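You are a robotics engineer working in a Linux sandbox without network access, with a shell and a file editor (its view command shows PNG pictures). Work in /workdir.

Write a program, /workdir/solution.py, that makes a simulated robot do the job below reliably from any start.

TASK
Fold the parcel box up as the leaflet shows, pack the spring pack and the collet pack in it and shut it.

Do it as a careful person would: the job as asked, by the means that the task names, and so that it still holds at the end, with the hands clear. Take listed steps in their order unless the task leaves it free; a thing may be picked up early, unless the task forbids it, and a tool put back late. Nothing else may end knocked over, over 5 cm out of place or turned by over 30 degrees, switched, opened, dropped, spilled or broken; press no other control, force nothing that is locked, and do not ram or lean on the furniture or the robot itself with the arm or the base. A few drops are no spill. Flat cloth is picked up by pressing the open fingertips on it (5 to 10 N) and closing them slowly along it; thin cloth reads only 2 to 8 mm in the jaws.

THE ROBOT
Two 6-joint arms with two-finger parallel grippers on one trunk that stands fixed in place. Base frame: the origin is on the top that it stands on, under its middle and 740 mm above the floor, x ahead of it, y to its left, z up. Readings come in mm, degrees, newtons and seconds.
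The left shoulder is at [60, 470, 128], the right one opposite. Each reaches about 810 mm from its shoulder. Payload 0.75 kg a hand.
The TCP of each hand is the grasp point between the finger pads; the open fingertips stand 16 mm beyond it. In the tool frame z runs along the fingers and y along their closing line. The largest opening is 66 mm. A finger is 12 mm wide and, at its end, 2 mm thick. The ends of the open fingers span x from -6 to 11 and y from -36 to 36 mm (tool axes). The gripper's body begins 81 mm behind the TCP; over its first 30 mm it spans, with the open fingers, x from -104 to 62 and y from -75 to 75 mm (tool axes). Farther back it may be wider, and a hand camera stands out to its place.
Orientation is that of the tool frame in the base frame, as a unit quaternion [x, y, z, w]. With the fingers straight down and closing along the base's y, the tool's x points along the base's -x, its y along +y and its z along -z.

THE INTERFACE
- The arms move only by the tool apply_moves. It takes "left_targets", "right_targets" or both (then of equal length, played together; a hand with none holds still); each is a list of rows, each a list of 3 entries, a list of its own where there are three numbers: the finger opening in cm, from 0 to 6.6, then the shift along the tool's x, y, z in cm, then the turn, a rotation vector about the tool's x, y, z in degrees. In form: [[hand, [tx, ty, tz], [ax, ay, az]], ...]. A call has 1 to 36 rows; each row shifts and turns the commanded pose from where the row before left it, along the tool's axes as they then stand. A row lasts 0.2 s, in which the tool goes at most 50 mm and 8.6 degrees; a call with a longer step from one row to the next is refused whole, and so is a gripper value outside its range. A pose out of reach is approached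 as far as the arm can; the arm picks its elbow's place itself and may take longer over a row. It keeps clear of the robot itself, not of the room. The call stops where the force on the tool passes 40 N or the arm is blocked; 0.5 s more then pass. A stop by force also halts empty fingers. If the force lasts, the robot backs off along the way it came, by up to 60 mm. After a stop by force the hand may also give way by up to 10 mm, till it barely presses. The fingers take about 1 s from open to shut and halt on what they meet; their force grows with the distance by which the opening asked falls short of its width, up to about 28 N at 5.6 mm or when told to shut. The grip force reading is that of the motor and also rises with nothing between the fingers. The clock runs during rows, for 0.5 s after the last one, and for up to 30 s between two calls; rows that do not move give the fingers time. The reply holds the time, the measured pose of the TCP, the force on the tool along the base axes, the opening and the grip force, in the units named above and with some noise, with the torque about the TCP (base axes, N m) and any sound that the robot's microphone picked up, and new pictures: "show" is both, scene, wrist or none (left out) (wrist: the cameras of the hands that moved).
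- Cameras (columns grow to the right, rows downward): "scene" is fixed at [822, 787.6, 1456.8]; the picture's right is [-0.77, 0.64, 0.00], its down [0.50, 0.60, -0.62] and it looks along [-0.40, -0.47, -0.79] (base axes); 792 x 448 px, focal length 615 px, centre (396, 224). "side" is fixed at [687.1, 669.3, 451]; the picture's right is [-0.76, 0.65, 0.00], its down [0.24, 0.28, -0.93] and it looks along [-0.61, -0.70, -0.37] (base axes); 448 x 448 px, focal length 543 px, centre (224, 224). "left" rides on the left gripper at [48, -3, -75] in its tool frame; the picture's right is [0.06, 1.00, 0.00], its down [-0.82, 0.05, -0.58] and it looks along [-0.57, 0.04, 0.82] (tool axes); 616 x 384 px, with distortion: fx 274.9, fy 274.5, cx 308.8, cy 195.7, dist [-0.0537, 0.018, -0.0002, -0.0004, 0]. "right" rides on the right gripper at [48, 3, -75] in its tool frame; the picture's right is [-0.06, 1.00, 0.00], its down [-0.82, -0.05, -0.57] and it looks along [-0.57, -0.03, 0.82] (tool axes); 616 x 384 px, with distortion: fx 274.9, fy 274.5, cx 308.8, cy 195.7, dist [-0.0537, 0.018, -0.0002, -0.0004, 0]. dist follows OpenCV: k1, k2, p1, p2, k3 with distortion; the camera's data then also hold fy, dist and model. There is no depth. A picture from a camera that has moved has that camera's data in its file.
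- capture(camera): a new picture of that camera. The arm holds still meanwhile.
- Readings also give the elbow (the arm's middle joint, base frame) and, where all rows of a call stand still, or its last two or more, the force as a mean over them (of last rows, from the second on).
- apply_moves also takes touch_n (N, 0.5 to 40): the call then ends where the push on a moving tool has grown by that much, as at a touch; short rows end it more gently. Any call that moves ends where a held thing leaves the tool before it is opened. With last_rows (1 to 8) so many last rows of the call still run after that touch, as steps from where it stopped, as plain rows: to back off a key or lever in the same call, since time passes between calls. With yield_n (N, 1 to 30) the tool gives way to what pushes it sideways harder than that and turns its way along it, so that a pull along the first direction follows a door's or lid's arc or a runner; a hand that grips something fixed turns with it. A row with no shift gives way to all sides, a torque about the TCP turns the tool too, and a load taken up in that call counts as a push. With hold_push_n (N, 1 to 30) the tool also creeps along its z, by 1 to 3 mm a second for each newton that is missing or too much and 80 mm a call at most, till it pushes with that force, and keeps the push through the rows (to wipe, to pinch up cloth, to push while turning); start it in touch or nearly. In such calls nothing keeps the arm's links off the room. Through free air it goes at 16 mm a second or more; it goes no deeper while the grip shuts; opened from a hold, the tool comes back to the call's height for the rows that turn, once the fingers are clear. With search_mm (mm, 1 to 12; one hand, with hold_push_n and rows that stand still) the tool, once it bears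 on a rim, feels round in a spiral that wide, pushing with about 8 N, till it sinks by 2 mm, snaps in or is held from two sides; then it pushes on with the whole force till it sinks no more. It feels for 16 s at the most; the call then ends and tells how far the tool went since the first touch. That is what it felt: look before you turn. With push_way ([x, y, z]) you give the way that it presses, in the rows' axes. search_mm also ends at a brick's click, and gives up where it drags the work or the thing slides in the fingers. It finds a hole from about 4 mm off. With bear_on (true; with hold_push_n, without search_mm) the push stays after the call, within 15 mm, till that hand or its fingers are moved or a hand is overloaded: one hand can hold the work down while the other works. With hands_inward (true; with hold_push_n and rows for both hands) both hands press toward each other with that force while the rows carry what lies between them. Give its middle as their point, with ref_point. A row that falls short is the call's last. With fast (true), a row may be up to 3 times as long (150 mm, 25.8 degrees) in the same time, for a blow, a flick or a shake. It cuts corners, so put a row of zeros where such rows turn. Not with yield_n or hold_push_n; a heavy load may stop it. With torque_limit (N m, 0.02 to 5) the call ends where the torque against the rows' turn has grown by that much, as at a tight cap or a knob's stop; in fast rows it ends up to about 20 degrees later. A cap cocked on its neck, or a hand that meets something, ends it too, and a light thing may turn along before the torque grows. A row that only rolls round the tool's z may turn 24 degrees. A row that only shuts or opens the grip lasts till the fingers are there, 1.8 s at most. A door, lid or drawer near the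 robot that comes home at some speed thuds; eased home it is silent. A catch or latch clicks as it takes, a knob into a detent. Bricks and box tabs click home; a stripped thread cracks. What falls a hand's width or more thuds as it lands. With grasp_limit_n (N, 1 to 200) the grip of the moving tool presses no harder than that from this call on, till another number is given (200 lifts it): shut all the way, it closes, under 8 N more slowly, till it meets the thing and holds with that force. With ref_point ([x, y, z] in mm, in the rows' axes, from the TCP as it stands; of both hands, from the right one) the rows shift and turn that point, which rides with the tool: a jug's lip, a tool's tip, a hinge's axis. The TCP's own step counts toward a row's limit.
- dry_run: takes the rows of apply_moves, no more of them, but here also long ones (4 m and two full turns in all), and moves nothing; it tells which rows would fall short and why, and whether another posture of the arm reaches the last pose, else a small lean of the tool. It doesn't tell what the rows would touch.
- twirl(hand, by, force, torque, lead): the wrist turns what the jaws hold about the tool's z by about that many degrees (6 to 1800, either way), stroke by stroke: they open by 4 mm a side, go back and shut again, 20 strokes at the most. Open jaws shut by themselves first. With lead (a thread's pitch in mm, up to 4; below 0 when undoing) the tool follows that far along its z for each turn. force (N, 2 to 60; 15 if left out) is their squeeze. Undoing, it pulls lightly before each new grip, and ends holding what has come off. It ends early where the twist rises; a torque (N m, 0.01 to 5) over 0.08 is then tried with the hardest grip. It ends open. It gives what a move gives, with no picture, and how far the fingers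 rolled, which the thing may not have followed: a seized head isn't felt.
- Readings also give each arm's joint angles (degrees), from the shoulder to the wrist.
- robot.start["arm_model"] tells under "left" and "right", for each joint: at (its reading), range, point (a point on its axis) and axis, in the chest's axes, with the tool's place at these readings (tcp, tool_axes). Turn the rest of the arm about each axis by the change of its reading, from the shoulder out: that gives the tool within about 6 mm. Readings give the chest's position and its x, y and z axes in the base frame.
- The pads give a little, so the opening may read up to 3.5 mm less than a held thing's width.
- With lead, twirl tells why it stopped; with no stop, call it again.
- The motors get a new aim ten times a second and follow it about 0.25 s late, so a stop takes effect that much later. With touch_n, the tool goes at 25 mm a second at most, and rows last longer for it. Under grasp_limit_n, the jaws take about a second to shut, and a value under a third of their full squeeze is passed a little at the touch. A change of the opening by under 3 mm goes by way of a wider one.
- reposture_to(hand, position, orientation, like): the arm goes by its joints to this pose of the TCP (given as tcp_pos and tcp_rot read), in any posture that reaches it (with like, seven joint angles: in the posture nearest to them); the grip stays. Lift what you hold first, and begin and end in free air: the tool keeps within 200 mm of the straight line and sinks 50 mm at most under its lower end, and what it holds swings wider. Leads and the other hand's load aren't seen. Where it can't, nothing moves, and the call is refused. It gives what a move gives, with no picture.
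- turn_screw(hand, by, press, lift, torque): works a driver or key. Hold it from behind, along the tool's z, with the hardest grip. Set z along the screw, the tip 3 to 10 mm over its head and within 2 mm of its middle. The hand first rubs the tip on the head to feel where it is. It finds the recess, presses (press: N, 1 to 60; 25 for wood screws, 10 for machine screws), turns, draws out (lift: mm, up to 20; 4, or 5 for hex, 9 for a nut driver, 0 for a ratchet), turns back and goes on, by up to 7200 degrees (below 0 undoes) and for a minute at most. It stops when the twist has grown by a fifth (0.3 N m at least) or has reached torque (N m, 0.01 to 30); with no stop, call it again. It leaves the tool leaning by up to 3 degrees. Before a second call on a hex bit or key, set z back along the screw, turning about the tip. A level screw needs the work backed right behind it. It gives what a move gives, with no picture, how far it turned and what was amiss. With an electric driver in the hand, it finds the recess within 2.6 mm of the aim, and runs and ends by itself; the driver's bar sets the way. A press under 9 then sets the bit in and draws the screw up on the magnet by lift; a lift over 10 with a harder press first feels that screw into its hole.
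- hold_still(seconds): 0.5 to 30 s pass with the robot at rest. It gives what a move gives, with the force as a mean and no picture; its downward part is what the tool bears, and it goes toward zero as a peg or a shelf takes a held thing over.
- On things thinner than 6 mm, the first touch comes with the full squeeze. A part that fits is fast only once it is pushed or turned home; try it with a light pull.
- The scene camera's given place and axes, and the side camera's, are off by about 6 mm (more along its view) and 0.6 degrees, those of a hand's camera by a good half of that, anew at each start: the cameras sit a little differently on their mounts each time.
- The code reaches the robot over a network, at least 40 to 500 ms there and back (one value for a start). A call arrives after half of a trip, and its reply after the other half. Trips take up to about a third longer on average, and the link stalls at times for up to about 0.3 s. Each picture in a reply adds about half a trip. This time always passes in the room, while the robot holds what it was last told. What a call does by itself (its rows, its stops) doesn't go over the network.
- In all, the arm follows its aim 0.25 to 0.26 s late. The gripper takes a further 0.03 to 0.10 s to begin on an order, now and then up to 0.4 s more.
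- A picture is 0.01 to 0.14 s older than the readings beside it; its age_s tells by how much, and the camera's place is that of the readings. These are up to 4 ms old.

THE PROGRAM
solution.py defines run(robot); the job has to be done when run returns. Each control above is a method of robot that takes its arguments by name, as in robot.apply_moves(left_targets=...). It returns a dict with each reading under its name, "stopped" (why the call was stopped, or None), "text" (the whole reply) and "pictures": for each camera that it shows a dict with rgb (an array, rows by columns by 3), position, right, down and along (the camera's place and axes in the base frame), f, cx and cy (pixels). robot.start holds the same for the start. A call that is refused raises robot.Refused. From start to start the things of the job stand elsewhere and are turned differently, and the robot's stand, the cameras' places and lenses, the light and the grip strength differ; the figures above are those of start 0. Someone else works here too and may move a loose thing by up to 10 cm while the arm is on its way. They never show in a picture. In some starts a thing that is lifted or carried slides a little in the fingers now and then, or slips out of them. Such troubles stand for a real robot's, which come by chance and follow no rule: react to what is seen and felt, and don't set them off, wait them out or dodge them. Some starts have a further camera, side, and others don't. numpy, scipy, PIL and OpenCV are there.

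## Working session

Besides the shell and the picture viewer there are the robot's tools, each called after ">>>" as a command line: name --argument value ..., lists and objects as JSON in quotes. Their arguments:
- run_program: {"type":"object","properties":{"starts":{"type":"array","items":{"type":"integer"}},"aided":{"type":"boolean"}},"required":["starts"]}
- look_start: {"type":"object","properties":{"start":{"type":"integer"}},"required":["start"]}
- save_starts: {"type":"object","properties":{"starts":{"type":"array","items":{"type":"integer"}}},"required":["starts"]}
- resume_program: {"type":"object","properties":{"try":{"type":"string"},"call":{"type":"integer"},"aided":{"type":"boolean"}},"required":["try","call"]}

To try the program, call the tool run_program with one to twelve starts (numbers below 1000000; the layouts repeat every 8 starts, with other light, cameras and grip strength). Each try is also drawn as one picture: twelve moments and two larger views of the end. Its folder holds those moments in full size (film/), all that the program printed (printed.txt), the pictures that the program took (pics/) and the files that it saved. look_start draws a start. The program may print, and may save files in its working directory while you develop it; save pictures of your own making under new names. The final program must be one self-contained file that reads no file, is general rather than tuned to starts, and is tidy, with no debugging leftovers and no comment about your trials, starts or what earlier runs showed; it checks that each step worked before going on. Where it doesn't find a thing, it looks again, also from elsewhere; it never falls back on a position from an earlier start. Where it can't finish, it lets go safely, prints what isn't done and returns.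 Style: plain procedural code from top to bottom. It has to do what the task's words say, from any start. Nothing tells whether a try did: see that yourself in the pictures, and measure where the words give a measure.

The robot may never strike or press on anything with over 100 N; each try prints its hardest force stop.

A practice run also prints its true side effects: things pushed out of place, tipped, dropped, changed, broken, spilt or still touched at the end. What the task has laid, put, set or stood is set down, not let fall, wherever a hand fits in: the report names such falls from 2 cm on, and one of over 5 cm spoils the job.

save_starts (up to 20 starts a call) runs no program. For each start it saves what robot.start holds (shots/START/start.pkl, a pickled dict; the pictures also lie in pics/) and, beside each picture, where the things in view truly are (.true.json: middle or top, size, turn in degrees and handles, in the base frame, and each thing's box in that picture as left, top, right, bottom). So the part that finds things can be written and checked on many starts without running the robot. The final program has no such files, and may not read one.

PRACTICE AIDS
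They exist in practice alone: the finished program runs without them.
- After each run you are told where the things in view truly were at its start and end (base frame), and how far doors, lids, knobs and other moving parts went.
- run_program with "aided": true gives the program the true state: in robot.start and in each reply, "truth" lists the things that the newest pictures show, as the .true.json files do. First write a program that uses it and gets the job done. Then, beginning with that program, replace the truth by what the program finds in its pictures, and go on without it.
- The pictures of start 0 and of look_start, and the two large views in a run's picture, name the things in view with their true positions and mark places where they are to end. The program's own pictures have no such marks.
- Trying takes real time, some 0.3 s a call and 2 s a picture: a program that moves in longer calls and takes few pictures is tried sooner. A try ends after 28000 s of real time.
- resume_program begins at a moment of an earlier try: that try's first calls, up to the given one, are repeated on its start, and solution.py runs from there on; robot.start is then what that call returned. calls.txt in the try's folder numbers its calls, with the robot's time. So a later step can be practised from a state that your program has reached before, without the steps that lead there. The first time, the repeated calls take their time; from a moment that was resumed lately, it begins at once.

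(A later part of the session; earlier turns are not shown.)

>>> run_program --starts '[0,1,4,6,7,12,13,15]' --aided true

```text
start 0: the program ran to its end; ended at 36 s after 8 calls; force stops 0; side effects: none; picture: runs/035_start0/film.png
truly, at the start (base frame, mm): parcel box middle [166.0, -2.0, 2.0], turned 174.0 degrees; spring pack middle [79.0, 306.0, 9.0], turned -155.0 degrees; parcel box inside top [165.0, -4.0, 3.0], turned 174.0 degrees; collet pack middle [217.0, 252.0, 9.0], turned 161.0 degrees; parcel box left side middle [283.0, -14.0, 2.0], turned to 0.0 degrees (shut 90.0, open 0.0); parcel box left front ear middle [295.0, 108.0, 2.0], turned to -0.0 degrees (shut 90.0, open 0.0); parcel box left back ear middle [271.0, -136.0, 2.0], turned to 0.0 degrees (shut 90.0, open 0.0); parcel box front wall middle [178.0, 121.0, 2.0], turned to -0.0 degrees (shut 90.0, open 0.0); parcel box wall top middle [181.0, 150.0, 2.0], turned to -0.0 degrees (shut 90.0, open 0.0); parcel box back wall middle [153.0, -125.0, 2.0], turned to -0.0 degrees (shut 90.0, open 0.0); parcel box inner wall middle [184.0, 180.0, 2.0], turned to -0.0 degrees (shut 90.0, open 0.0); parcel box right side middle [48.0, 10.0, 2.0], turned to 0.0 degrees (shut 90.0, open 0.0); parcel box left lid wing middle [249.0, -256.0, 2.0], turned to 0.0 degrees (shut 90.0, open 0.0); parcel box right front ear middle [60.0, 132.0, 2.0], turned to -0.0 degrees (shut 90.0, open 0.0); parcel box right back ear middle [36.0, -112.0, 2.0], turned to 0.0 degrees (shut 90.0, open 0.0); parcel box lid middle [142.0, -242.0, 2.0], turned to 0.0 degrees (shut 90.0, open 0.0)
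truly, at the end (base frame, mm): parcel box middle [166.0, -2.0, 2.0], turned 174.0 degrees; spring pack middle [79.0, 306.0, 9.0], turned -155.0 degrees; parcel box inside top [165.0, -4.0, 3.0], turned 174.0 degrees; collet pack middle [217.0, 252.0, 9.0], turned 161.0 degrees; parcel box inner wall middle [184.0, 180.0, 2.0], turned to -0.0 degrees (shut 90.0, open 0.0); parcel box left lid wing middle [249.0, -256.0, 2.0], turned to 0.0 degrees (shut 90.0, open 0.0); parcel box wall top middle [181.0, 150.0, 2.0], turned to -0.0 degrees (shut 90.0, open 0.0); parcel box left back ear middle [271.0, -136.0, 2.0], turned to 0.0 degrees (shut 90.0, open 0.0); parcel box front wall middle [178.0, 121.0, 2.0], turned to -0.0 degrees (shut 90.0, open 0.0); parcel box lid middle [142.0, -242.0, 2.0], turned to 0.0 degrees (shut 90.0, open 0.0); parcel box back wall middle [153.0, -125.0, 2.0], turned to -0.0 degrees (shut 90.0, open 0.0); parcel box left front ear middle [295.0, 108.0, 2.0], turned to -0.0 degrees (shut 90.0, open 0.0); parcel box right front ear middle [60.0, 132.0, 2.0], turned to -0.0 degrees (shut 90.0, open 0.0); parcel box lid flap middle [130.0, -355.0, 2.0], turned to 0.0 degrees (shut 90.0, open 0.0); parcel box left side middle [283.0, -14.0, 2.0], turned to 0.0 degrees (shut 90.0, open 0.0); parcel box right lid wing middle [34.0, -235.0, 2.0], turned to 0.0 degrees (shut 90.0, open 0.0)
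truly, parts that move: parcel box left side turns from 90 (shut) to 0 (open) degrees: 0 at the start, 0 to 0 on the way, 0 at the end; parcel box left front ear turns from 90 (shut) to 0 (open) degrees: -0 at the start, -0 to -0 on the way, -0 at the end; parcel box left back ear turns from 90 (shut) to 0 (open) degrees: 0 at the start, 0 to 0 on the way, 0 at the end; parcel box front wall turns from 90 (shut) to 0 (open) degrees: -0 at the start, -0 to -0 on the way, -0 at the end; parcel box wall top turns from 90 (shut) to 0 (open) degrees: -0 at the start, -0 to -0 on the way, -0 at the end; parcel box back wall turns from 90 (shut) to 0 (open) degrees: -0 at the start, -0 to -0 on the way, -0 at the end; parcel box inner wall turns from 90 (shut) to 0 (open) degrees: -0 at the start, -0 to -0 on the way, -0 at the end; parcel box right side turns from 90 (shut) to 0 (open) degrees: 0 at the start, 0 to 0 on the way, 0 at the end

start 1: the program ran to its end; ended at 39 s after 8 calls; force stops 0; side effects: none; picture: runs/035_start1/film.png
truly, at the start (base frame, mm): parcel box middle [255.0, -3.0, 2.0], turned -167.0 degrees; spring pack middle [13.0, 286.0, 9.0], turned 165.0 degrees; parcel box inside top [255.0, -5.0, 3.0], turned -167.0 degrees; collet pack middle [231.0, 302.0, 9.0], turned -177.0 degrees; parcel box lid flap middle [337.0, -348.0, 2.0], turned to 0.0 degrees (shut 90.0, open 0.0); parcel box lid middle [311.0, -238.0, 2.0], turned to 0.0 degrees (shut 90.0, open 0.0); parcel box left lid wing middle [417.0, -216.0, 2.0], turned to 0.0 degrees (shut 90.0, open 0.0); parcel box right lid wing middle [207.0, -266.0, 2.0], turned to 0.0 degrees (shut 90.0, open 0.0); parcel box inner wall middle [212.0, 174.0, 2.0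], turned to -0.0 degrees (shut 90.0, open 0.0); parcel box left front ear middle [341.0, 144.0, 2.0], turned to -0.0 degrees (shut 90.0, open 0.0); parcel box wall top middle [219.0, 146.0, 2.0], turned to -0.0 degrees (shut 90.0, open 0.0); parcel box front wall middle [226.0, 117.0, 2.0], turned to -0.0 degrees (shut 90.0, open 0.0); parcel box back wall middle [283.0, -123.0, 2.0], turned to -0.0 degrees (shut 90.0, open 0.0); parcel box left back ear middle [398.0, -95.0, 2.0], turned to 0.0 degrees (shut 90.0, open 0.0); parcel box right back ear middle [169.0, -150.0, 2.0], turned to 0.0 degrees (shut 90.0, open 0.0)
truly, at the end (base frame, mm): parcel box middle [255.0, -3.0, 2.0], turned -167.0 degrees; spring pack middle [13.0, 286.0, 9.0], turned 165.0 degrees; parcel box inside top [255.0, -5.0, 3.0], turned -167.0 degrees; collet pack middle [231.0, 302.0, 9.0], turned -177.0 degrees; parcel box inner wall middle [212.0, 174.0, 2.0], turned to -0.0 degrees (shut 90.0, open 0.0); parcel box wall top middle [219.0, 146.0, 2.0], turned to -0.0 degrees (shut 90.0, open 0.0); parcel box front wall middle [226.0, 117.0, 2.0], turned to -0.0 degrees (shut 90.0, open 0.0); parcel box right lid wing middle [207.0, -266.0, 2.0], turned to 0.0 degrees (shut 90.0, open 0.0); parcel box right back ear middle [169.0, -150.0, 2.0], turned to 0.0 degrees (shut 90.0, open 0.0); parcel box back wall middle [283.0, -123.0, 2.0], turned to -0.0 degrees (shut 90.0, open 0.0); parcel box lid middle [311.0, -238.0, 2.0], turned to 0.0 degrees (shut 90.0, open 0.0); parcel box left front ear middle [341.0, 144.0, 2.0], turned to -0.0 degrees (shut 90.0, open 0.0); parcel box right front ear middle [111.0, 89.0, 2.0], turned to -0.0 degrees (shut 90.0, open 0.0); parcel box right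 side middle [140.0, -31.0, 2.0], turned to 0.0 degrees (shut 90.0, open 0.0); parcel box lid flap middle [337.0, -348.0, 2.0], turned to 0.0 degrees (shut 90.0, open 0.0); parcel box left lid wing middle [417.0, -216.0, 2.0], turned to 0.0 degrees (shut 90.0, open 0.0)
truly, parts that move: parcel box lid flap turns from 90 (shut) to 0 (open) degrees: 0 at the start, 0 to 0 on the way, 0 at the end; parcel box lid turns from 90 (shut) to 0 (open) degrees: 0 at the start, 0 to 0 on the way, 0 at the end; parcel box left lid wing turns from 90 (shut) to 0 (open) degrees: 0 at the start, 0 to 0 on the way, 0 at the end; parcel box right lid wing turns from 90 (shut) to 0 (open) degrees: 0 at the start, 0 to 0 on the way, 0 at the end; parcel box inner wall turns from 90 (shut) to 0 (open) degrees: -0 at the start, -0 to -0 on the way, -0 at the end; parcel box left front ear turns from 90 (shut) to 0 (open) degrees: -0 at the start, -0 to -0 on the way, -0 at the end; parcel box wall top turns from 90 (shut) to 0 (open) degrees: -0 at the start, -0 to -0 on the way, -0 at the end; parcel box front wall turns from 90 (shut) to 0 (open) degrees: -0 at the start, -0 to -0 on the way, -0 at the end

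start 4: the program ran to its end; ended at 38 s after 8 calls; force stops 0; side effects: none; picture: runs/035_start4/film.png
truly, at the start (base frame, mm): parcel box middle [203.0, -36.0, 2.0], turned -164.0 degrees; spring pack middle [49.0, 296.0, 9.0], turned 148.0 degrees; parcel box inside top [203.0, -37.0, 3.0], turned -164.0 degrees; collet pack middle [267.0, 272.0, 9.0], turned 178.0 degrees; parcel box lid flap middle [302.0, -376.0, 2.0], turned to 0.0 degrees (shut 90.0, open 0.0); parcel box left lid wing middle [375.0, -241.0, 2.0], turned to 0.0 degrees (shut 90.0, open 0.0); parcel box lid middle [270.0, -267.0, 2.0], turned to -0.0 degrees (shut 90.0, open 0.0); parcel box right lid wing middle [168.0, -301.0, 2.0], turned to 0.0 degrees (shut 90.0, open 0.0); parcel box left back ear middle [350.0, -120.0, 2.0], turned to 0.0 degrees (shut 90.0, open 0.0); parcel box back wall middle [237.0, -154.0, 2.0], turned to -0.0 degrees (shut 90.0, open 0.0); parcel box left front ear middle [282.0, 115.0, 2.0], turned to -0.0 degrees (shut 90.0, open 0.0); parcel box inner wall middle [152.0, 140.0, 2.0], turned to -0.0 degrees (shut 90.0, open 0.0); parcel box wall top middle [160.0, 111.0, 2.0], turned to -0.0 degrees (shut 90.0, open 0.0); parcel box right back ear middle [124.0, -186.0, 2.0], turned to 0.0 degrees (shut 90.0, open 0.0)
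truly, at the end (base frame, mm): parcel box middle [203.0, -36.0, 2.0], turned -164.0 degrees; spring pack middle [49.0, 296.0, 9.0], turned 148.0 degrees; parcel box inside top [203.0, -37.0, 3.0], turned -164.0 degrees; collet pack middle [267.0, 272.0, 9.0], turned 178.0 degrees; parcel box back wall middle [237.0, -154.0, 2.0], turned to -0.0 degrees (shut 90.0, open 0.0); parcel box lid middle [270.0, -267.0, 2.0], turned to -0.0 degrees (shut 90.0, open 0.0); parcel box inner wall middle [152.0, 140.0, 2.0], turned to -0.0 degrees (shut 90.0, open 0.0); parcel box left front ear middle [282.0, 115.0, 2.0], turned to -0.0 degrees (shut 90.0, open 0.0); parcel box right back ear middle [124.0, -186.0, 2.0], turned to 0.0 degrees (shut 90.0, open 0.0); parcel box wall top middle [160.0, 111.0, 2.0], turned to -0.0 degrees (shut 90.0, open 0.0); parcel box right lid wing middle [168.0, -301.0, 2.0], turned to 0.0 degrees (shut 90.0, open 0.0); parcel box front wall middle [169.0, 83.0, 2.0], turned to -0.0 degrees (shut 90.0, open 0.0); parcel box left back ear middle [350.0, -120.0, 2.0], turned to 0.0 degrees (shut 90.0, open 0.0); parcel box left lid wing middle [375.0, -241.0, 2.0], turned to 0.0 degrees (shut 90.0, open 0.0); parcel box right side middle [90.0, -69.0, 2.0], turned to 0.0 degrees (shut 90.0, open 0.0); parcel box lid flap middle [302.0, -376.0, 2.0], turned to 0.0 degrees (shut 90.0, open 0.0)
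truly, parts that move: parcel box lid flap turns from 90 (shut) to 0 (open) degrees: 0 at the start, 0 to 0 on the way, 0 at the end; parcel box left lid wing turns from 90 (shut) to 0 (open) degrees: 0 at the start, 0 to 0 on the way, 0 at the end; parcel box lid turns from 90 (shut) to 0 (open) degrees: -0 at the start, -0 to -0 on the way, -0 at the end; parcel box right lid wing turns from 90 (shut) to 0 (open) degrees: 0 at the start, 0 to 0 on the way, 0 at the end; parcel box left back ear turns from 90 (shut) to 0 (open) degrees: 0 at the start, 0 to 0 on the way, 0 at the end; parcel box back wall turns from 90 (shut) to 0 (open) degrees: -0 at the start, -0 to -0 on the way, -0 at the end; parcel box left front ear turns from 90 (shut) to 0 (open) degrees: -0 at the start, -0 to -0 on the way, -0 at the end; parcel box inner wall turns from 90 (shut) to 0 (open) degrees: -0 at the start, -0 to -0 on the way, -0 at the end

start 6: the program ran to its end; ended at 39 s after 8 calls; force stops 0; side effects: none; picture: runs/035_start6/film.png
truly, at the start (base frame, mm): parcel box middle [201.0, 37.0, 2.0], turned -166.0 degrees; spring pack middle [-2.0, 275.0, 9.0], turned 139.0 degrees; parcel box inside top [202.0, 35.0, 3.0], turned -166.0 degrees; collet pack middle [223.0, 327.0, 9.0], turned 151.0 degrees; parcel box lid flap middle [285.0, -308.0, 2.0], turned to 0.0 degrees (shut 90.0, open 0.0); parcel box left front ear middle [287.0, 184.0, 2.0], turned to -0.0 degrees (shut 90.0, open 0.0); parcel box inner wall middle [158.0, 214.0, 2.0], turned to -0.0 degrees (shut 90.0, open 0.0); parcel box wall top middle [165.0, 186.0, 2.0], turned to -0.0 degrees (shut 90.0, open 0.0); parcel box front wall middle [172.0, 157.0, 2.0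], turned to -0.0 degrees (shut 90.0, open 0.0); parcel box left lid wing middle [364.0, -175.0, 2.0], turned to 0.0 degrees (shut 90.0, open 0.0); parcel box lid middle [259.0, -197.0, 2.0], turned to 0.0 degrees (shut 90.0, open 0.0); parcel box left side middle [316.0, 65.0, 2.0], turned to 0.0 degrees (shut 90.0, open 0.0); parcel box right lid wing middle [155.0, -226.0, 2.0], turned to 0.0 degrees (shut 90.0, open 0.0); parcel box right front ear middle [57.0, 128.0, 2.0], turned to -0.0 degrees (shut 90.0, open 0.0)
truly, at the end (base frame, mm): parcel box middle [201.0, 37.0, 2.0], turned -166.0 degrees; spring pack middle [-2.0, 275.0, 9.0], turned 139.0 degrees; parcel box inside top [202.0, 35.0, 3.0], turned -166.0 degrees; collet pack middle [223.0, 327.0, 9.0], turned 151.0 degrees; parcel box lid middle [259.0, -197.0, 2.0], turned to 0.0 degrees (shut 90.0, open 0.0); parcel box left front ear middle [287.0, 184.0, 2.0], turned to -0.0 degrees (shut 90.0, open 0.0); parcel box wall top middle [165.0, 186.0, 2.0], turned to -0.0 degrees (shut 90.0, open 0.0); parcel box front wall middle [172.0, 157.0, 2.0], turned to -0.0 degrees (shut 90.0, open 0.0); parcel box inner wall middle [158.0, 214.0, 2.0], turned to -0.0 degrees (shut 90.0, open 0.0); parcel box right lid wing middle [155.0, -226.0, 2.0], turned to 0.0 degrees (shut 90.0, open 0.0); parcel box back wall middle [230.0, -83.0, 2.0], turned to -0.0 degrees (shut 90.0, open 0.0); parcel box lid flap middle [285.0, -308.0, 2.0], turned to 0.0 degrees (shut 90.0, open 0.0); parcel box left lid wing middle [364.0, -175.0, 2.0], turned to 0.0 degrees (shut 90.0, open 0.0); parcel box right back ear middle [116.0, -110.0, 2.0], turned to 0.0 degrees (shut 90.0, open 0.0); parcel box left side middle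 [316.0, 65.0, 2.0], turned to 0.0 degrees (shut 90.0, open 0.0); parcel box left back ear middle [345.0, -54.0, 2.0], turned to 0.0 degrees (shut 90.0, open 0.0)
truly, parts that move: parcel box lid flap turns from 90 (shut) to 0 (open) degrees: 0 at the start, 0 to 0 on the way, 0 at the end; parcel box left front ear turns from 90 (shut) to 0 (open) degrees: -0 at the start, -0 to -0 on the way, -0 at the end; parcel box inner wall turns from 90 (shut) to 0 (open) degrees: -0 at the start, -0 to -0 on the way, -0 at the end; parcel box wall top turns from 90 (shut) to 0 (open) degrees: -0 at the start, -0 to -0 on the way, -0 at the end; parcel box front wall turns from 90 (shut) to 0 (open) degrees: -0 at the start, -0 to -0 on the way, -0 at the end; parcel box left lid wing turns from 90 (shut) to 0 (open) degrees: 0 at the start, 0 to 0 on the way, 0 at the end; parcel box lid turns from 90 (shut) to 0 (open) degrees: 0 at the start, 0 to 0 on the way, 0 at the end; parcel box left side turns from 90 (shut) to 0 (open) degrees: 0 at the start, 0 to 0 on the way, 0 at the end

start 7: the program ran to its end; ended at 39 s after 8 calls; force stops 0; side effects: none; picture: runs/035_start7/film.png
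truly, at the start (base frame, mm): parcel box middle [158.0, 7.0, 2.0], turned -3.0 degrees; spring pack middle [270.0, -292.0, 9.0], turned -15.0 degrees; parcel box inside top [158.0, 8.0, 3.0], turned -3.0 degrees; collet pack middle [34.0, -340.0, 9.0], turned 22.0 degrees; parcel box lid flap middle [174.0, 361.0, 2.0], turned to 0.0 degrees (shut 90.0, open 0.0); parcel box right lid wing middle [276.0, 246.0, 2.0], turned to 0.0 degrees (shut 90.0, open 0.0); parcel box inner wall middle [150.0, -176.0, 2.0], turned to -0.0 degrees (shut 90.0, open 0.0); parcel box right front ear middle [270.0, -121.0, 2.0], turned to -0.0 degrees (shut 90.0, open 0.0); parcel box lid middle [168.0, 248.0, 2.0], turned to 0.0 degrees (shut 90.0, open 0.0); parcel box wall top middle [151.0, -146.0, 2.0], turned to -0.0 degrees (shut 90.0, open 0.0); parcel box front wall middle [152.0, -117.0, 2.0], turned to -0.0 degrees (shut 90.0, open 0.0); parcel box right back ear middle [281.0, 124.0, 2.0], turned to 0.0 degrees (shut 90.0, open 0.0); leaflet middle [475.0, -22.0, 133.0], turned -86.0 degrees; parcel box left lid wing middle [61.0, 256.0, 2.0], turned to 0.0 degrees (shut 90.0, open 0.0); parcel box right side middle [276.0, 1.0, 2.0], turned to 0.0 degrees (shut 90.0, open 0.0); parcel box left front ear middle [34.0, -111.0, 2.0], turned to -0.0 degrees (shut 90.0, open 0.0)
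truly, at the end (base frame, mm): parcel box middle [158.0, 7.0, 2.0], turned -3.0 degrees; spring pack middle [270.0, -292.0, 9.0], turned -15.0 degrees; parcel box inside top [158.0, 8.0, 3.0], turned -3.0 degrees; collet pack middle [34.0, -340.0, 9.0], turned 22.0 degrees; parcel box right lid wing middle [276.0, 246.0, 2.0], turned to 0.0 degrees (shut 90.0, open 0.0); parcel box lid middle [168.0, 248.0, 2.0], turned to 0.0 degrees (shut 90.0, open 0.0); parcel box right back ear middle [281.0, 124.0, 2.0], turned to 0.0 degrees (shut 90.0, open 0.0); parcel box inner wall middle [150.0, -176.0, 2.0], turned to -0.0 degrees (shut 90.0, open 0.0); parcel box right front ear middle [270.0, -121.0, 2.0], turned to -0.0 degrees (shut 90.0, open 0.0); parcel box back wall middle [163.0, 130.0, 2.0], turned to -0.0 degrees (shut 90.0, open 0.0); parcel box wall top middle [151.0, -146.0, 2.0], turned to -0.0 degrees (shut 90.0, open 0.0); parcel box front wall middle [152.0, -117.0, 2.0], turned to -0.0 degrees (shut 90.0, open 0.0); parcel box lid flap middle [174.0, 361.0, 2.0], turned to 0.0 degrees (shut 90.0, open 0.0); parcel box left lid wing middle [61.0, 256.0, 2.0], turned to 0.0 degrees (shut 90.0, open 0.0); parcel box left back ear middle [45.0, 134.0, 2.0], turned to 0.0 degrees (shut 90.0, open 0.0); parcel box right side middle [276.0, 1.0, 2.0], turned to 0.0 degrees (shut 90.0, open 0.0)
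truly, parts that move: parcel box lid flap turns from 90 (shut) to 0 (open) degrees: 0 at the start, 0 to 0 on the way, 0 at the end; parcel box right lid wing turns from 90 (shut) to 0 (open) degrees: 0 at the start, 0 to 0 on the way, 0 at the end; parcel box inner wall turns from 90 (shut) to 0 (open) degrees: -0 at the start, -0 to -0 on the way, -0 at the end; parcel box right front ear turns from 90 (shut) to 0 (open) degrees: -0 at the start, -0 to -0 on the way, -0 at the end; parcel box lid turns from 90 (shut) to 0 (open) degrees: 0 at the start, 0 to 0 on the way, 0 at the end; parcel box wall top turns from 90 (shut) to 0 (open) degrees: -0 at the start, -0 to -0 on the way, -0 at the end; parcel box front wall turns from 90 (shut) to 0 (open) degrees: -0 at the start, -0 to -0 on the way, -0 at the end; parcel box right back ear turns from 90 (shut) to 0 (open) degrees: 0 at the start, 0 to 0 on the way, 0 at the end

start 12: the program ran to its end; ended at 38 s after 8 calls; force stops 0; side effects: none; picture: runs/035_start12/film.png
truly, at the start (base frame, mm): parcel box middle [203.0, -36.0, 2.0], turned -164.0 degrees; spring pack middle [49.0, 296.0, 9.0], turned 148.0 degrees; parcel box inside top [203.0, -37.0, 3.0], turned -164.0 degrees; collet pack middle [267.0, 272.0, 9.0], turned 178.0 degrees; parcel box lid flap middle [302.0, -376.0, 2.0], turned to 0.0 degrees (shut 90.0, open 0.0); parcel box left lid wing middle [375.0, -241.0, 2.0], turned to 0.0 degrees (shut 90.0, open 0.0); parcel box lid middle [270.0, -267.0, 2.0], turned to -0.0 degrees (shut 90.0, open 0.0); parcel box right lid wing middle [168.0, -301.0, 2.0], turned to 0.0 degrees (shut 90.0, open 0.0); parcel box left back ear middle [350.0, -120.0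, 2.0], turned to 0.0 degrees (shut 90.0, open 0.0); parcel box back wall middle [237.0, -154.0, 2.0], turned to -0.0 degrees (shut 90.0, open 0.0); parcel box right back ear middle [124.0, -186.0, 2.0], turned to 0.0 degrees (shut 90.0, open 0.0)
truly, at the end (base frame, mm): parcel box middle [203.0, -36.0, 2.0], turned -164.0 degrees; spring pack middle [49.0, 296.0, 9.0], turned 148.0 degrees; parcel box inside top [203.0, -37.0, 3.0], turned -164.0 degrees; collet pack middle [267.0, 272.0, 9.0], turned 178.0 degrees; parcel box back wall middle [237.0, -154.0, 2.0], turned to -0.0 degrees (shut 90.0, open 0.0); parcel box lid middle [270.0, -267.0, 2.0], turned to -0.0 degrees (shut 90.0, open 0.0); parcel box inner wall middle [152.0, 140.0, 2.0], turned to -0.0 degrees (shut 90.0, open 0.0); parcel box left front ear middle [282.0, 115.0, 2.0], turned to -0.0 degrees (shut 90.0, open 0.0); parcel box right back ear middle [124.0, -186.0, 2.0], turned to 0.0 degrees (shut 90.0, open 0.0); parcel box wall top middle [160.0, 111.0, 2.0], turned to -0.0 degrees (shut 90.0, open 0.0); parcel box right lid wing middle [168.0, -301.0, 2.0], turned to 0.0 degrees (shut 90.0, open 0.0); parcel box front wall middle [169.0, 83.0, 2.0], turned to -0.0 degrees (shut 90.0, open 0.0); parcel box left back ear middle [350.0, -120.0, 2.0], turned to 0.0 degrees (shut 90.0, open 0.0); parcel box left lid wing middle [375.0, -241.0, 2.0], turned to 0.0 degrees (shut 90.0, open 0.0); parcel box right side middle [90.0, -69.0, 2.0], turned to 0.0 degrees (shut 90.0, open 0.0); parcel box lid flap middle [302.0, -376.0, 2.0], turned to 0.0 degrees (shut 90.0, open 0.0)
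truly, parts that move: parcel box lid flap turns from 90 (shut) to 0 (open) degrees: 0 at the start, 0 to 0 on the way, 0 at the end; parcel box left lid wing turns from 90 (shut) to 0 (open) degrees: 0 at the start, 0 to 0 on the way, 0 at the end; parcel box lid turns from 90 (shut) to 0 (open) degrees: -0 at the start, -0 to -0 on the way, -0 at the end; parcel box right lid wing turns from 90 (shut) to 0 (open) degrees: 0 at the start, 0 to 0 on the way, 0 at the end; parcel box left back ear turns from 90 (shut) to 0 (open) degrees: 0 at the start, 0 to 0 on the way, 0 at the end; parcel box back wall turns from 90 (shut) to 0 (open) degrees: -0 at the start, -0 to -0 on the way, -0 at the end; parcel box right back ear turns from 90 (shut) to 0 (open) degrees: 0 at the start, 0 to 0 on the way, 0 at the end; parcel box inner wall turns from 90 (shut) to 0 (open) degrees: -0 at the start, -0 to -0 on the way, -0 at the end

start 13: the program ran to its end; ended at 36 s after 8 calls; force stops 0; side effects: none; picture: runs/035_start13/film.png
truly, at the start (base frame, mm): parcel box middle [212.0, 14.0, 2.0], turned -169.0 degrees; spring pack middle [4.0, 331.0, 9.0], turned 149.0 degrees; parcel box inside top [212.0, 12.0, 3.0], turned -169.0 degrees; collet pack middle [189.0, 345.0, 9.0], turned -164.0 degrees; parcel box lid flap middle [280.0, -334.0, 2.0], turned to 0.0 degrees (shut 90.0, open 0.0); parcel box left lid wing middle [364.0, -206.0, 2.0], turned to 0.0 degrees (shut 90.0, open 0.0); parcel box lid middle [258.0, -223.0, 2.0], turned to 0.0 degrees (shut 90.0, open 0.0); parcel box left front ear middle [304.0, 157.0, 2.0], turned to -0.0 degrees (shut 90.0, open 0.0); parcel box inner wall middle [177.0, 193.0, 2.0], turned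 to -0.0 degrees (shut 90.0, open 0.0); parcel box wall top middle [182.0, 164.0, 2.0], turned to -0.0 degrees (shut 90.0, open 0.0); parcel box right lid wing middle [153.0, -247.0, 2.0], turned to 0.0 degrees (shut 90.0, open 0.0); parcel box front wall middle [188.0, 135.0, 2.0], turned to -0.0 degrees (shut 90.0, open 0.0); parcel box left side middle [328.0, 36.0, 2.0], turned to 0.0 degrees (shut 90.0, open 0.0); parcel box left back ear middle [351.0, -84.0, 2.0], turned to 0.0 degrees (shut 90.0, open 0.0); parcel box back wall middle [235.0, -107.0, 2.0], turned to -0.0 degrees (shut 90.0, open 0.0)
truly, at the end (base frame, mm): parcel box middle [212.0, 14.0, 2.0], turned -169.0 degrees; spring pack middle [4.0, 331.0, 9.0], turned 149.0 degrees; parcel box inside top [212.0, 12.0, 3.0], turned -169.0 degrees; collet pack middle [189.0, 345.0, 9.0], turned -164.0 degrees; parcel box lid middle [258.0, -223.0, 2.0], turned to 0.0 degrees (shut 90.0, open 0.0); parcel box inner wall middle [177.0, 193.0, 2.0], turned to -0.0 degrees (shut 90.0, open 0.0); parcel box wall top middle [182.0, 164.0, 2.0], turned to -0.0 degrees (shut 90.0, open 0.0); parcel box front wall middle [188.0, 135.0, 2.0], turned to -0.0 degrees (shut 90.0, open 0.0); parcel box left front ear middle [304.0, 157.0, 2.0], turned to -0.0 degrees (shut 90.0, open 0.0); parcel box back wall middle [235.0, -107.0, 2.0], turned to -0.0 degrees (shut 90.0, open 0.0); parcel box right lid wing middle [153.0, -247.0, 2.0], turned to 0.0 degrees (shut 90.0, open 0.0); parcel box left lid wing middle [364.0, -206.0, 2.0], turned to 0.0 degrees (shut 90.0, open 0.0); parcel box right back ear middle [119.0, -129.0, 2.0], turned to 0.0 degrees (shut 90.0, open 0.0); parcel box lid flap middle [280.0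, -334.0, 2.0], turned to 0.0 degrees (shut 90.0, open 0.0); parcel box left back ear middle [351.0, -84.0, 2.0], turned to 0.0 degrees (shut 90.0, open 0.0); parcel box right front ear middle [72.0, 111.0, 2.0], turned to -0.0 degrees (shut 90.0, open 0.0)
truly, parts that move: parcel box lid flap turns from 90 (shut) to 0 (open) degrees: 0 at the start, 0 to 0 on the way, 0 at the end; parcel box left lid wing turns from 90 (shut) to 0 (open) degrees: 0 at the start, 0 to 0 on the way, 0 at the end; parcel box lid turns from 90 (shut) to 0 (open) degrees: 0 at the start, 0 to 0 on the way, 0 at the end; parcel box left front ear turns from 90 (shut) to 0 (open) degrees: -0 at the start, -0 to -0 on the way, -0 at the end; parcel box inner wall turns from 90 (shut) to 0 (open) degrees: -0 at the start, -0 to -0 on the way, -0 at the end; parcel box wall top turns from 90 (shut) to 0 (open) degrees: -0 at the start, -0 to -0 on the way, -0 at the end; parcel box right lid wing turns from 90 (shut) to 0 (open) degrees: 0 at the start, 0 to 0 on the way, 0 at the end; parcel box front wall turns from 90 (shut) to 0 (open) degrees: -0 at the start, -0 to -0 on the way, -0 at the end

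start 15: the program ran to its end; ended at 40 s after 8 calls; force stops 0; side effects: none; picture: runs/035_start15/film.png
truly, at the start (base frame, mm): parcel box middle [158.0, 7.0, 2.0], turned -3.0 degrees; spring pack middle [270.0, -292.0, 9.0], turned -15.0 degrees; parcel box inside top [158.0, 8.0, 3.0], turned -3.0 degrees; collet pack middle [34.0, -340.0, 9.0], turned 22.0 degrees; parcel box lid flap middle [174.0, 361.0, 2.0], turned to 0.0 degrees (shut 90.0, open 0.0); parcel box right lid wing middle [276.0, 246.0, 2.0], turned to 0.0 degrees (shut 90.0, open 0.0); parcel box inner wall middle [150.0, -176.0, 2.0], turned to -0.0 degrees (shut 90.0, open 0.0); parcel box right front ear middle [270.0, -121.0, 2.0], turned to -0.0 degrees (shut 90.0, open 0.0); parcel box lid middle [168.0, 248.0, 2.0], turned to 0.0 degrees (shut 90.0, open 0.0); parcel box wall top middle [151.0, -146.0, 2.0], turned to -0.0 degrees (shut 90.0, open 0.0); parcel box front wall middle [152.0, -117.0, 2.0], turned to -0.0 degrees (shut 90.0, open 0.0); parcel box right back ear middle [281.0, 124.0, 2.0], turned to 0.0 degrees (shut 90.0, open 0.0); leaflet middle [475.0, -22.0, 133.0], turned -86.0 degrees
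truly, at the end (base frame, mm): parcel box middle [158.0, 7.0, 2.0], turned -3.0 degrees; spring pack middle [270.0, -292.0, 9.0], turned -15.0 degrees; parcel box inside top [158.0, 8.0, 3.0], turned -3.0 degrees; collet pack middle [34.0, -340.0, 9.0], turned 22.0 degrees; parcel box right lid wing middle [276.0, 246.0, 2.0], turned to 0.0 degrees (shut 90.0, open 0.0); parcel box lid middle [168.0, 248.0, 2.0], turned to 0.0 degrees (shut 90.0, open 0.0); parcel box right back ear middle [281.0, 124.0, 2.0], turned to 0.0 degrees (shut 90.0, open 0.0); parcel box inner wall middle [150.0, -176.0, 2.0], turned to -0.0 degrees (shut 90.0, open 0.0); parcel box right front ear middle [270.0, -121.0, 2.0], turned to -0.0 degrees (shut 90.0, open 0.0); parcel box back wall middle [163.0, 130.0, 2.0], turned to -0.0 degrees (shut 90.0, open 0.0); parcel box wall top middle [151.0, -146.0, 2.0], turned to -0.0 degrees (shut 90.0, open 0.0); parcel box front wall middle [152.0, -117.0, 2.0], turned to -0.0 degrees (shut 90.0, open 0.0); parcel box lid flap middle [174.0, 361.0, 2.0], turned to 0.0 degrees (shut 90.0, open 0.0); parcel box left lid wing middle [61.0, 256.0, 2.0], turned to 0.0 degrees (shut 90.0, open 0.0); parcel box right side middle [276.0, 1.0, 2.0], turned to 0.0 degrees (shut 90.0, open 0.0); parcel box left back ear middle [45.0, 134.0, 2.0], turned to 0.0 degrees (shut 90.0, open 0.0)
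truly, parts that move: parcel box lid flap turns from 90 (shut) to 0 (open) degrees: 0 at the start, 0 to 0 on the way, 0 at the end; parcel box right lid wing turns from 90 (shut) to 0 (open) degrees: 0 at the start, 0 to 0 on the way, 0 at the end; parcel box inner wall turns from 90 (shut) to 0 (open) degrees: -0 at the start, -0 to -0 on the way, -0 at the end; parcel box right front ear turns from 90 (shut) to 0 (open) degrees: -0 at the start, -0 to -0 on the way, -0 at the end; parcel box lid turns from 90 (shut) to 0 (open) degrees: 0 at the start, 0 to 0 on the way, 0 at the end; parcel box wall top turns from 90 (shut) to 0 (open) degrees: -0 at the start, -0 to -0 on the way, -0 at the end; parcel box front wall turns from 90 (shut) to 0 (open) degrees: -0 at the start, -0 to -0 on the way, -0 at the end; parcel box right back ear turns from 90 (shut) to 0 (open) degrees: 0 at the start, 0 to 0 on the way, 0 at the end
```

```bash
cd /workdir; ls -la --time-style=full-iso runs/0{35,36,37,38,39,40,41,42}*/{printed.txt,log.pkl} | awk '{print $5,$7,$9}'
```

```text
14149637 13:53:44.758787758 runs/035_start0/log.pkl
0 13:52:44.402134339 runs/035_start0/printed.txt
14149379 13:54:09.574788945 runs/035_start1/log.pkl
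0 13:53:13.763117460 runs/035_start1/printed.txt
14148343 13:53:45.434787791 runs/035_start12/log.pkl
0 13:52:44.458784876 runs/035_start12/printed.txt
14149375 13:54:07.694788855 runs/035_start13/log.pkl
0 13:53:13.182323924 runs/035_start13/printed.txt
14148869 13:54:10.778789002 runs/035_start15/log.pkl
0 13:53:11.943983859 runs/035_start15/printed.txt
14149021 13:54:09.054788920 runs/035_start4/log.pkl
0 13:53:13.054786243 runs/035_start4/printed.txt
14149020 13:53:45.730787805 runs/035_start6/log.pkl
0 13:52:44.250784866 runs/035_start6/printed.txt
14149542 13:53:45.950787815 runs/035_start7/log.pkl
0 13:52:43.526473614 runs/035_start7/printed.txtls: cannot access 'runs/036*/printed.txt': No such file or directory
ls: cannot access 'runs/036*/log.pkl': No such file or directory
ls: cannot access 'runs/037*/printed.txt': No such file or directory
ls: cannot access 'runs/037*/log.pkl': No such file or directory
ls: cannot access 'runs/038*/printed.txt': No such file or directory
ls: cannot access 'runs/038*/log.pkl': No such file or directory
ls: cannot access 'runs/039*/printed.txt': No such file or directory
ls: cannot access 'runs/039*/log.pkl': No such file or directory
ls: cannot access 'runs/040*/printed.txt': No such file or directory
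ls: cannot access 'runs/040*/log.pkl': No such file or directory
ls: cannot access 'runs/041*/printed.txt': No such file or directory
ls: cannot access 'runs/041*/log.pkl': No such file or directory
ls: cannot access 'runs/042*/printed.txt': No such file or directory
ls: cannot access 'runs/042*/log.pkl': No such file or directory
```

```bash
cd /workdir; ls; ls dev runs | head -100; wc -l dev/*.py
```

```text
blank_avg.png
cal2.pkl
dev
keep
m.png
m2.png
pics
runs
shots
solution.py
start0
dev:
a_core.py
b_card.py
build.sh
c_see.py
core0.py
core1.py
d_steps.py
dbg.py
design.py
e_lid.py
exp1.py
exp2.py
exp3.py
exp4.py
exp5.py
exp6.py
exp7.py
exp8.py
exp9.py
exp_cal.py
film.py
fit0.py
fit1.py
fit2.py
fit3.py
fit4.py
kin.py
mock.py
trace.py
truthfit.py
util.py

runs:
002_start7
003_start7
004_start2
005_start2
006_start2
007_start2
008_start2
009_start2
010_start2
011_start2
012_start2
013_start2
014_start2
015_start2
016_start2
017_start2
018_start2
019_start2
020_start2
021_start2
022_start2
023_start2
024_start2
025_start2
026_start2
027_start2
028_start2
029_start2
030_start2
031_start2
032_start2
033_start2
034_start2
035_start0
035_start1
035_start12
035_start13
035_start15
035_start4
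035_start6
035_start7
  299 dev/a_core.py
   35 dev/b_card.py
  200 dev/c_see.py
   99 dev/core0.py
  295 dev/core1.py
  204 dev/d_steps.py
   88 dev/dbg.py
   62 dev/design.py
  198 dev/e_lid.py
   25 dev/exp1.py
   38 dev/exp2.py
   44 dev/exp3.py
   11 dev/exp4.py
    9 dev/exp5.py
   38 dev/exp6.py
   15 dev/exp7.py
   17 dev/exp8.py
   24 dev/exp9.py
   29 dev/exp_cal.py
   21 dev/film.py
   61 dev/fit0.py
   70 dev/fit1.py
   16 dev/fit2.py
   32 dev/fit3.py
   44 dev/fit4.py
    6 dev/kin.py
   73 dev/mock.py
   15 dev/trace.py
   28 dev/truthfit.py
   20 dev/util.py
 2116 total
```

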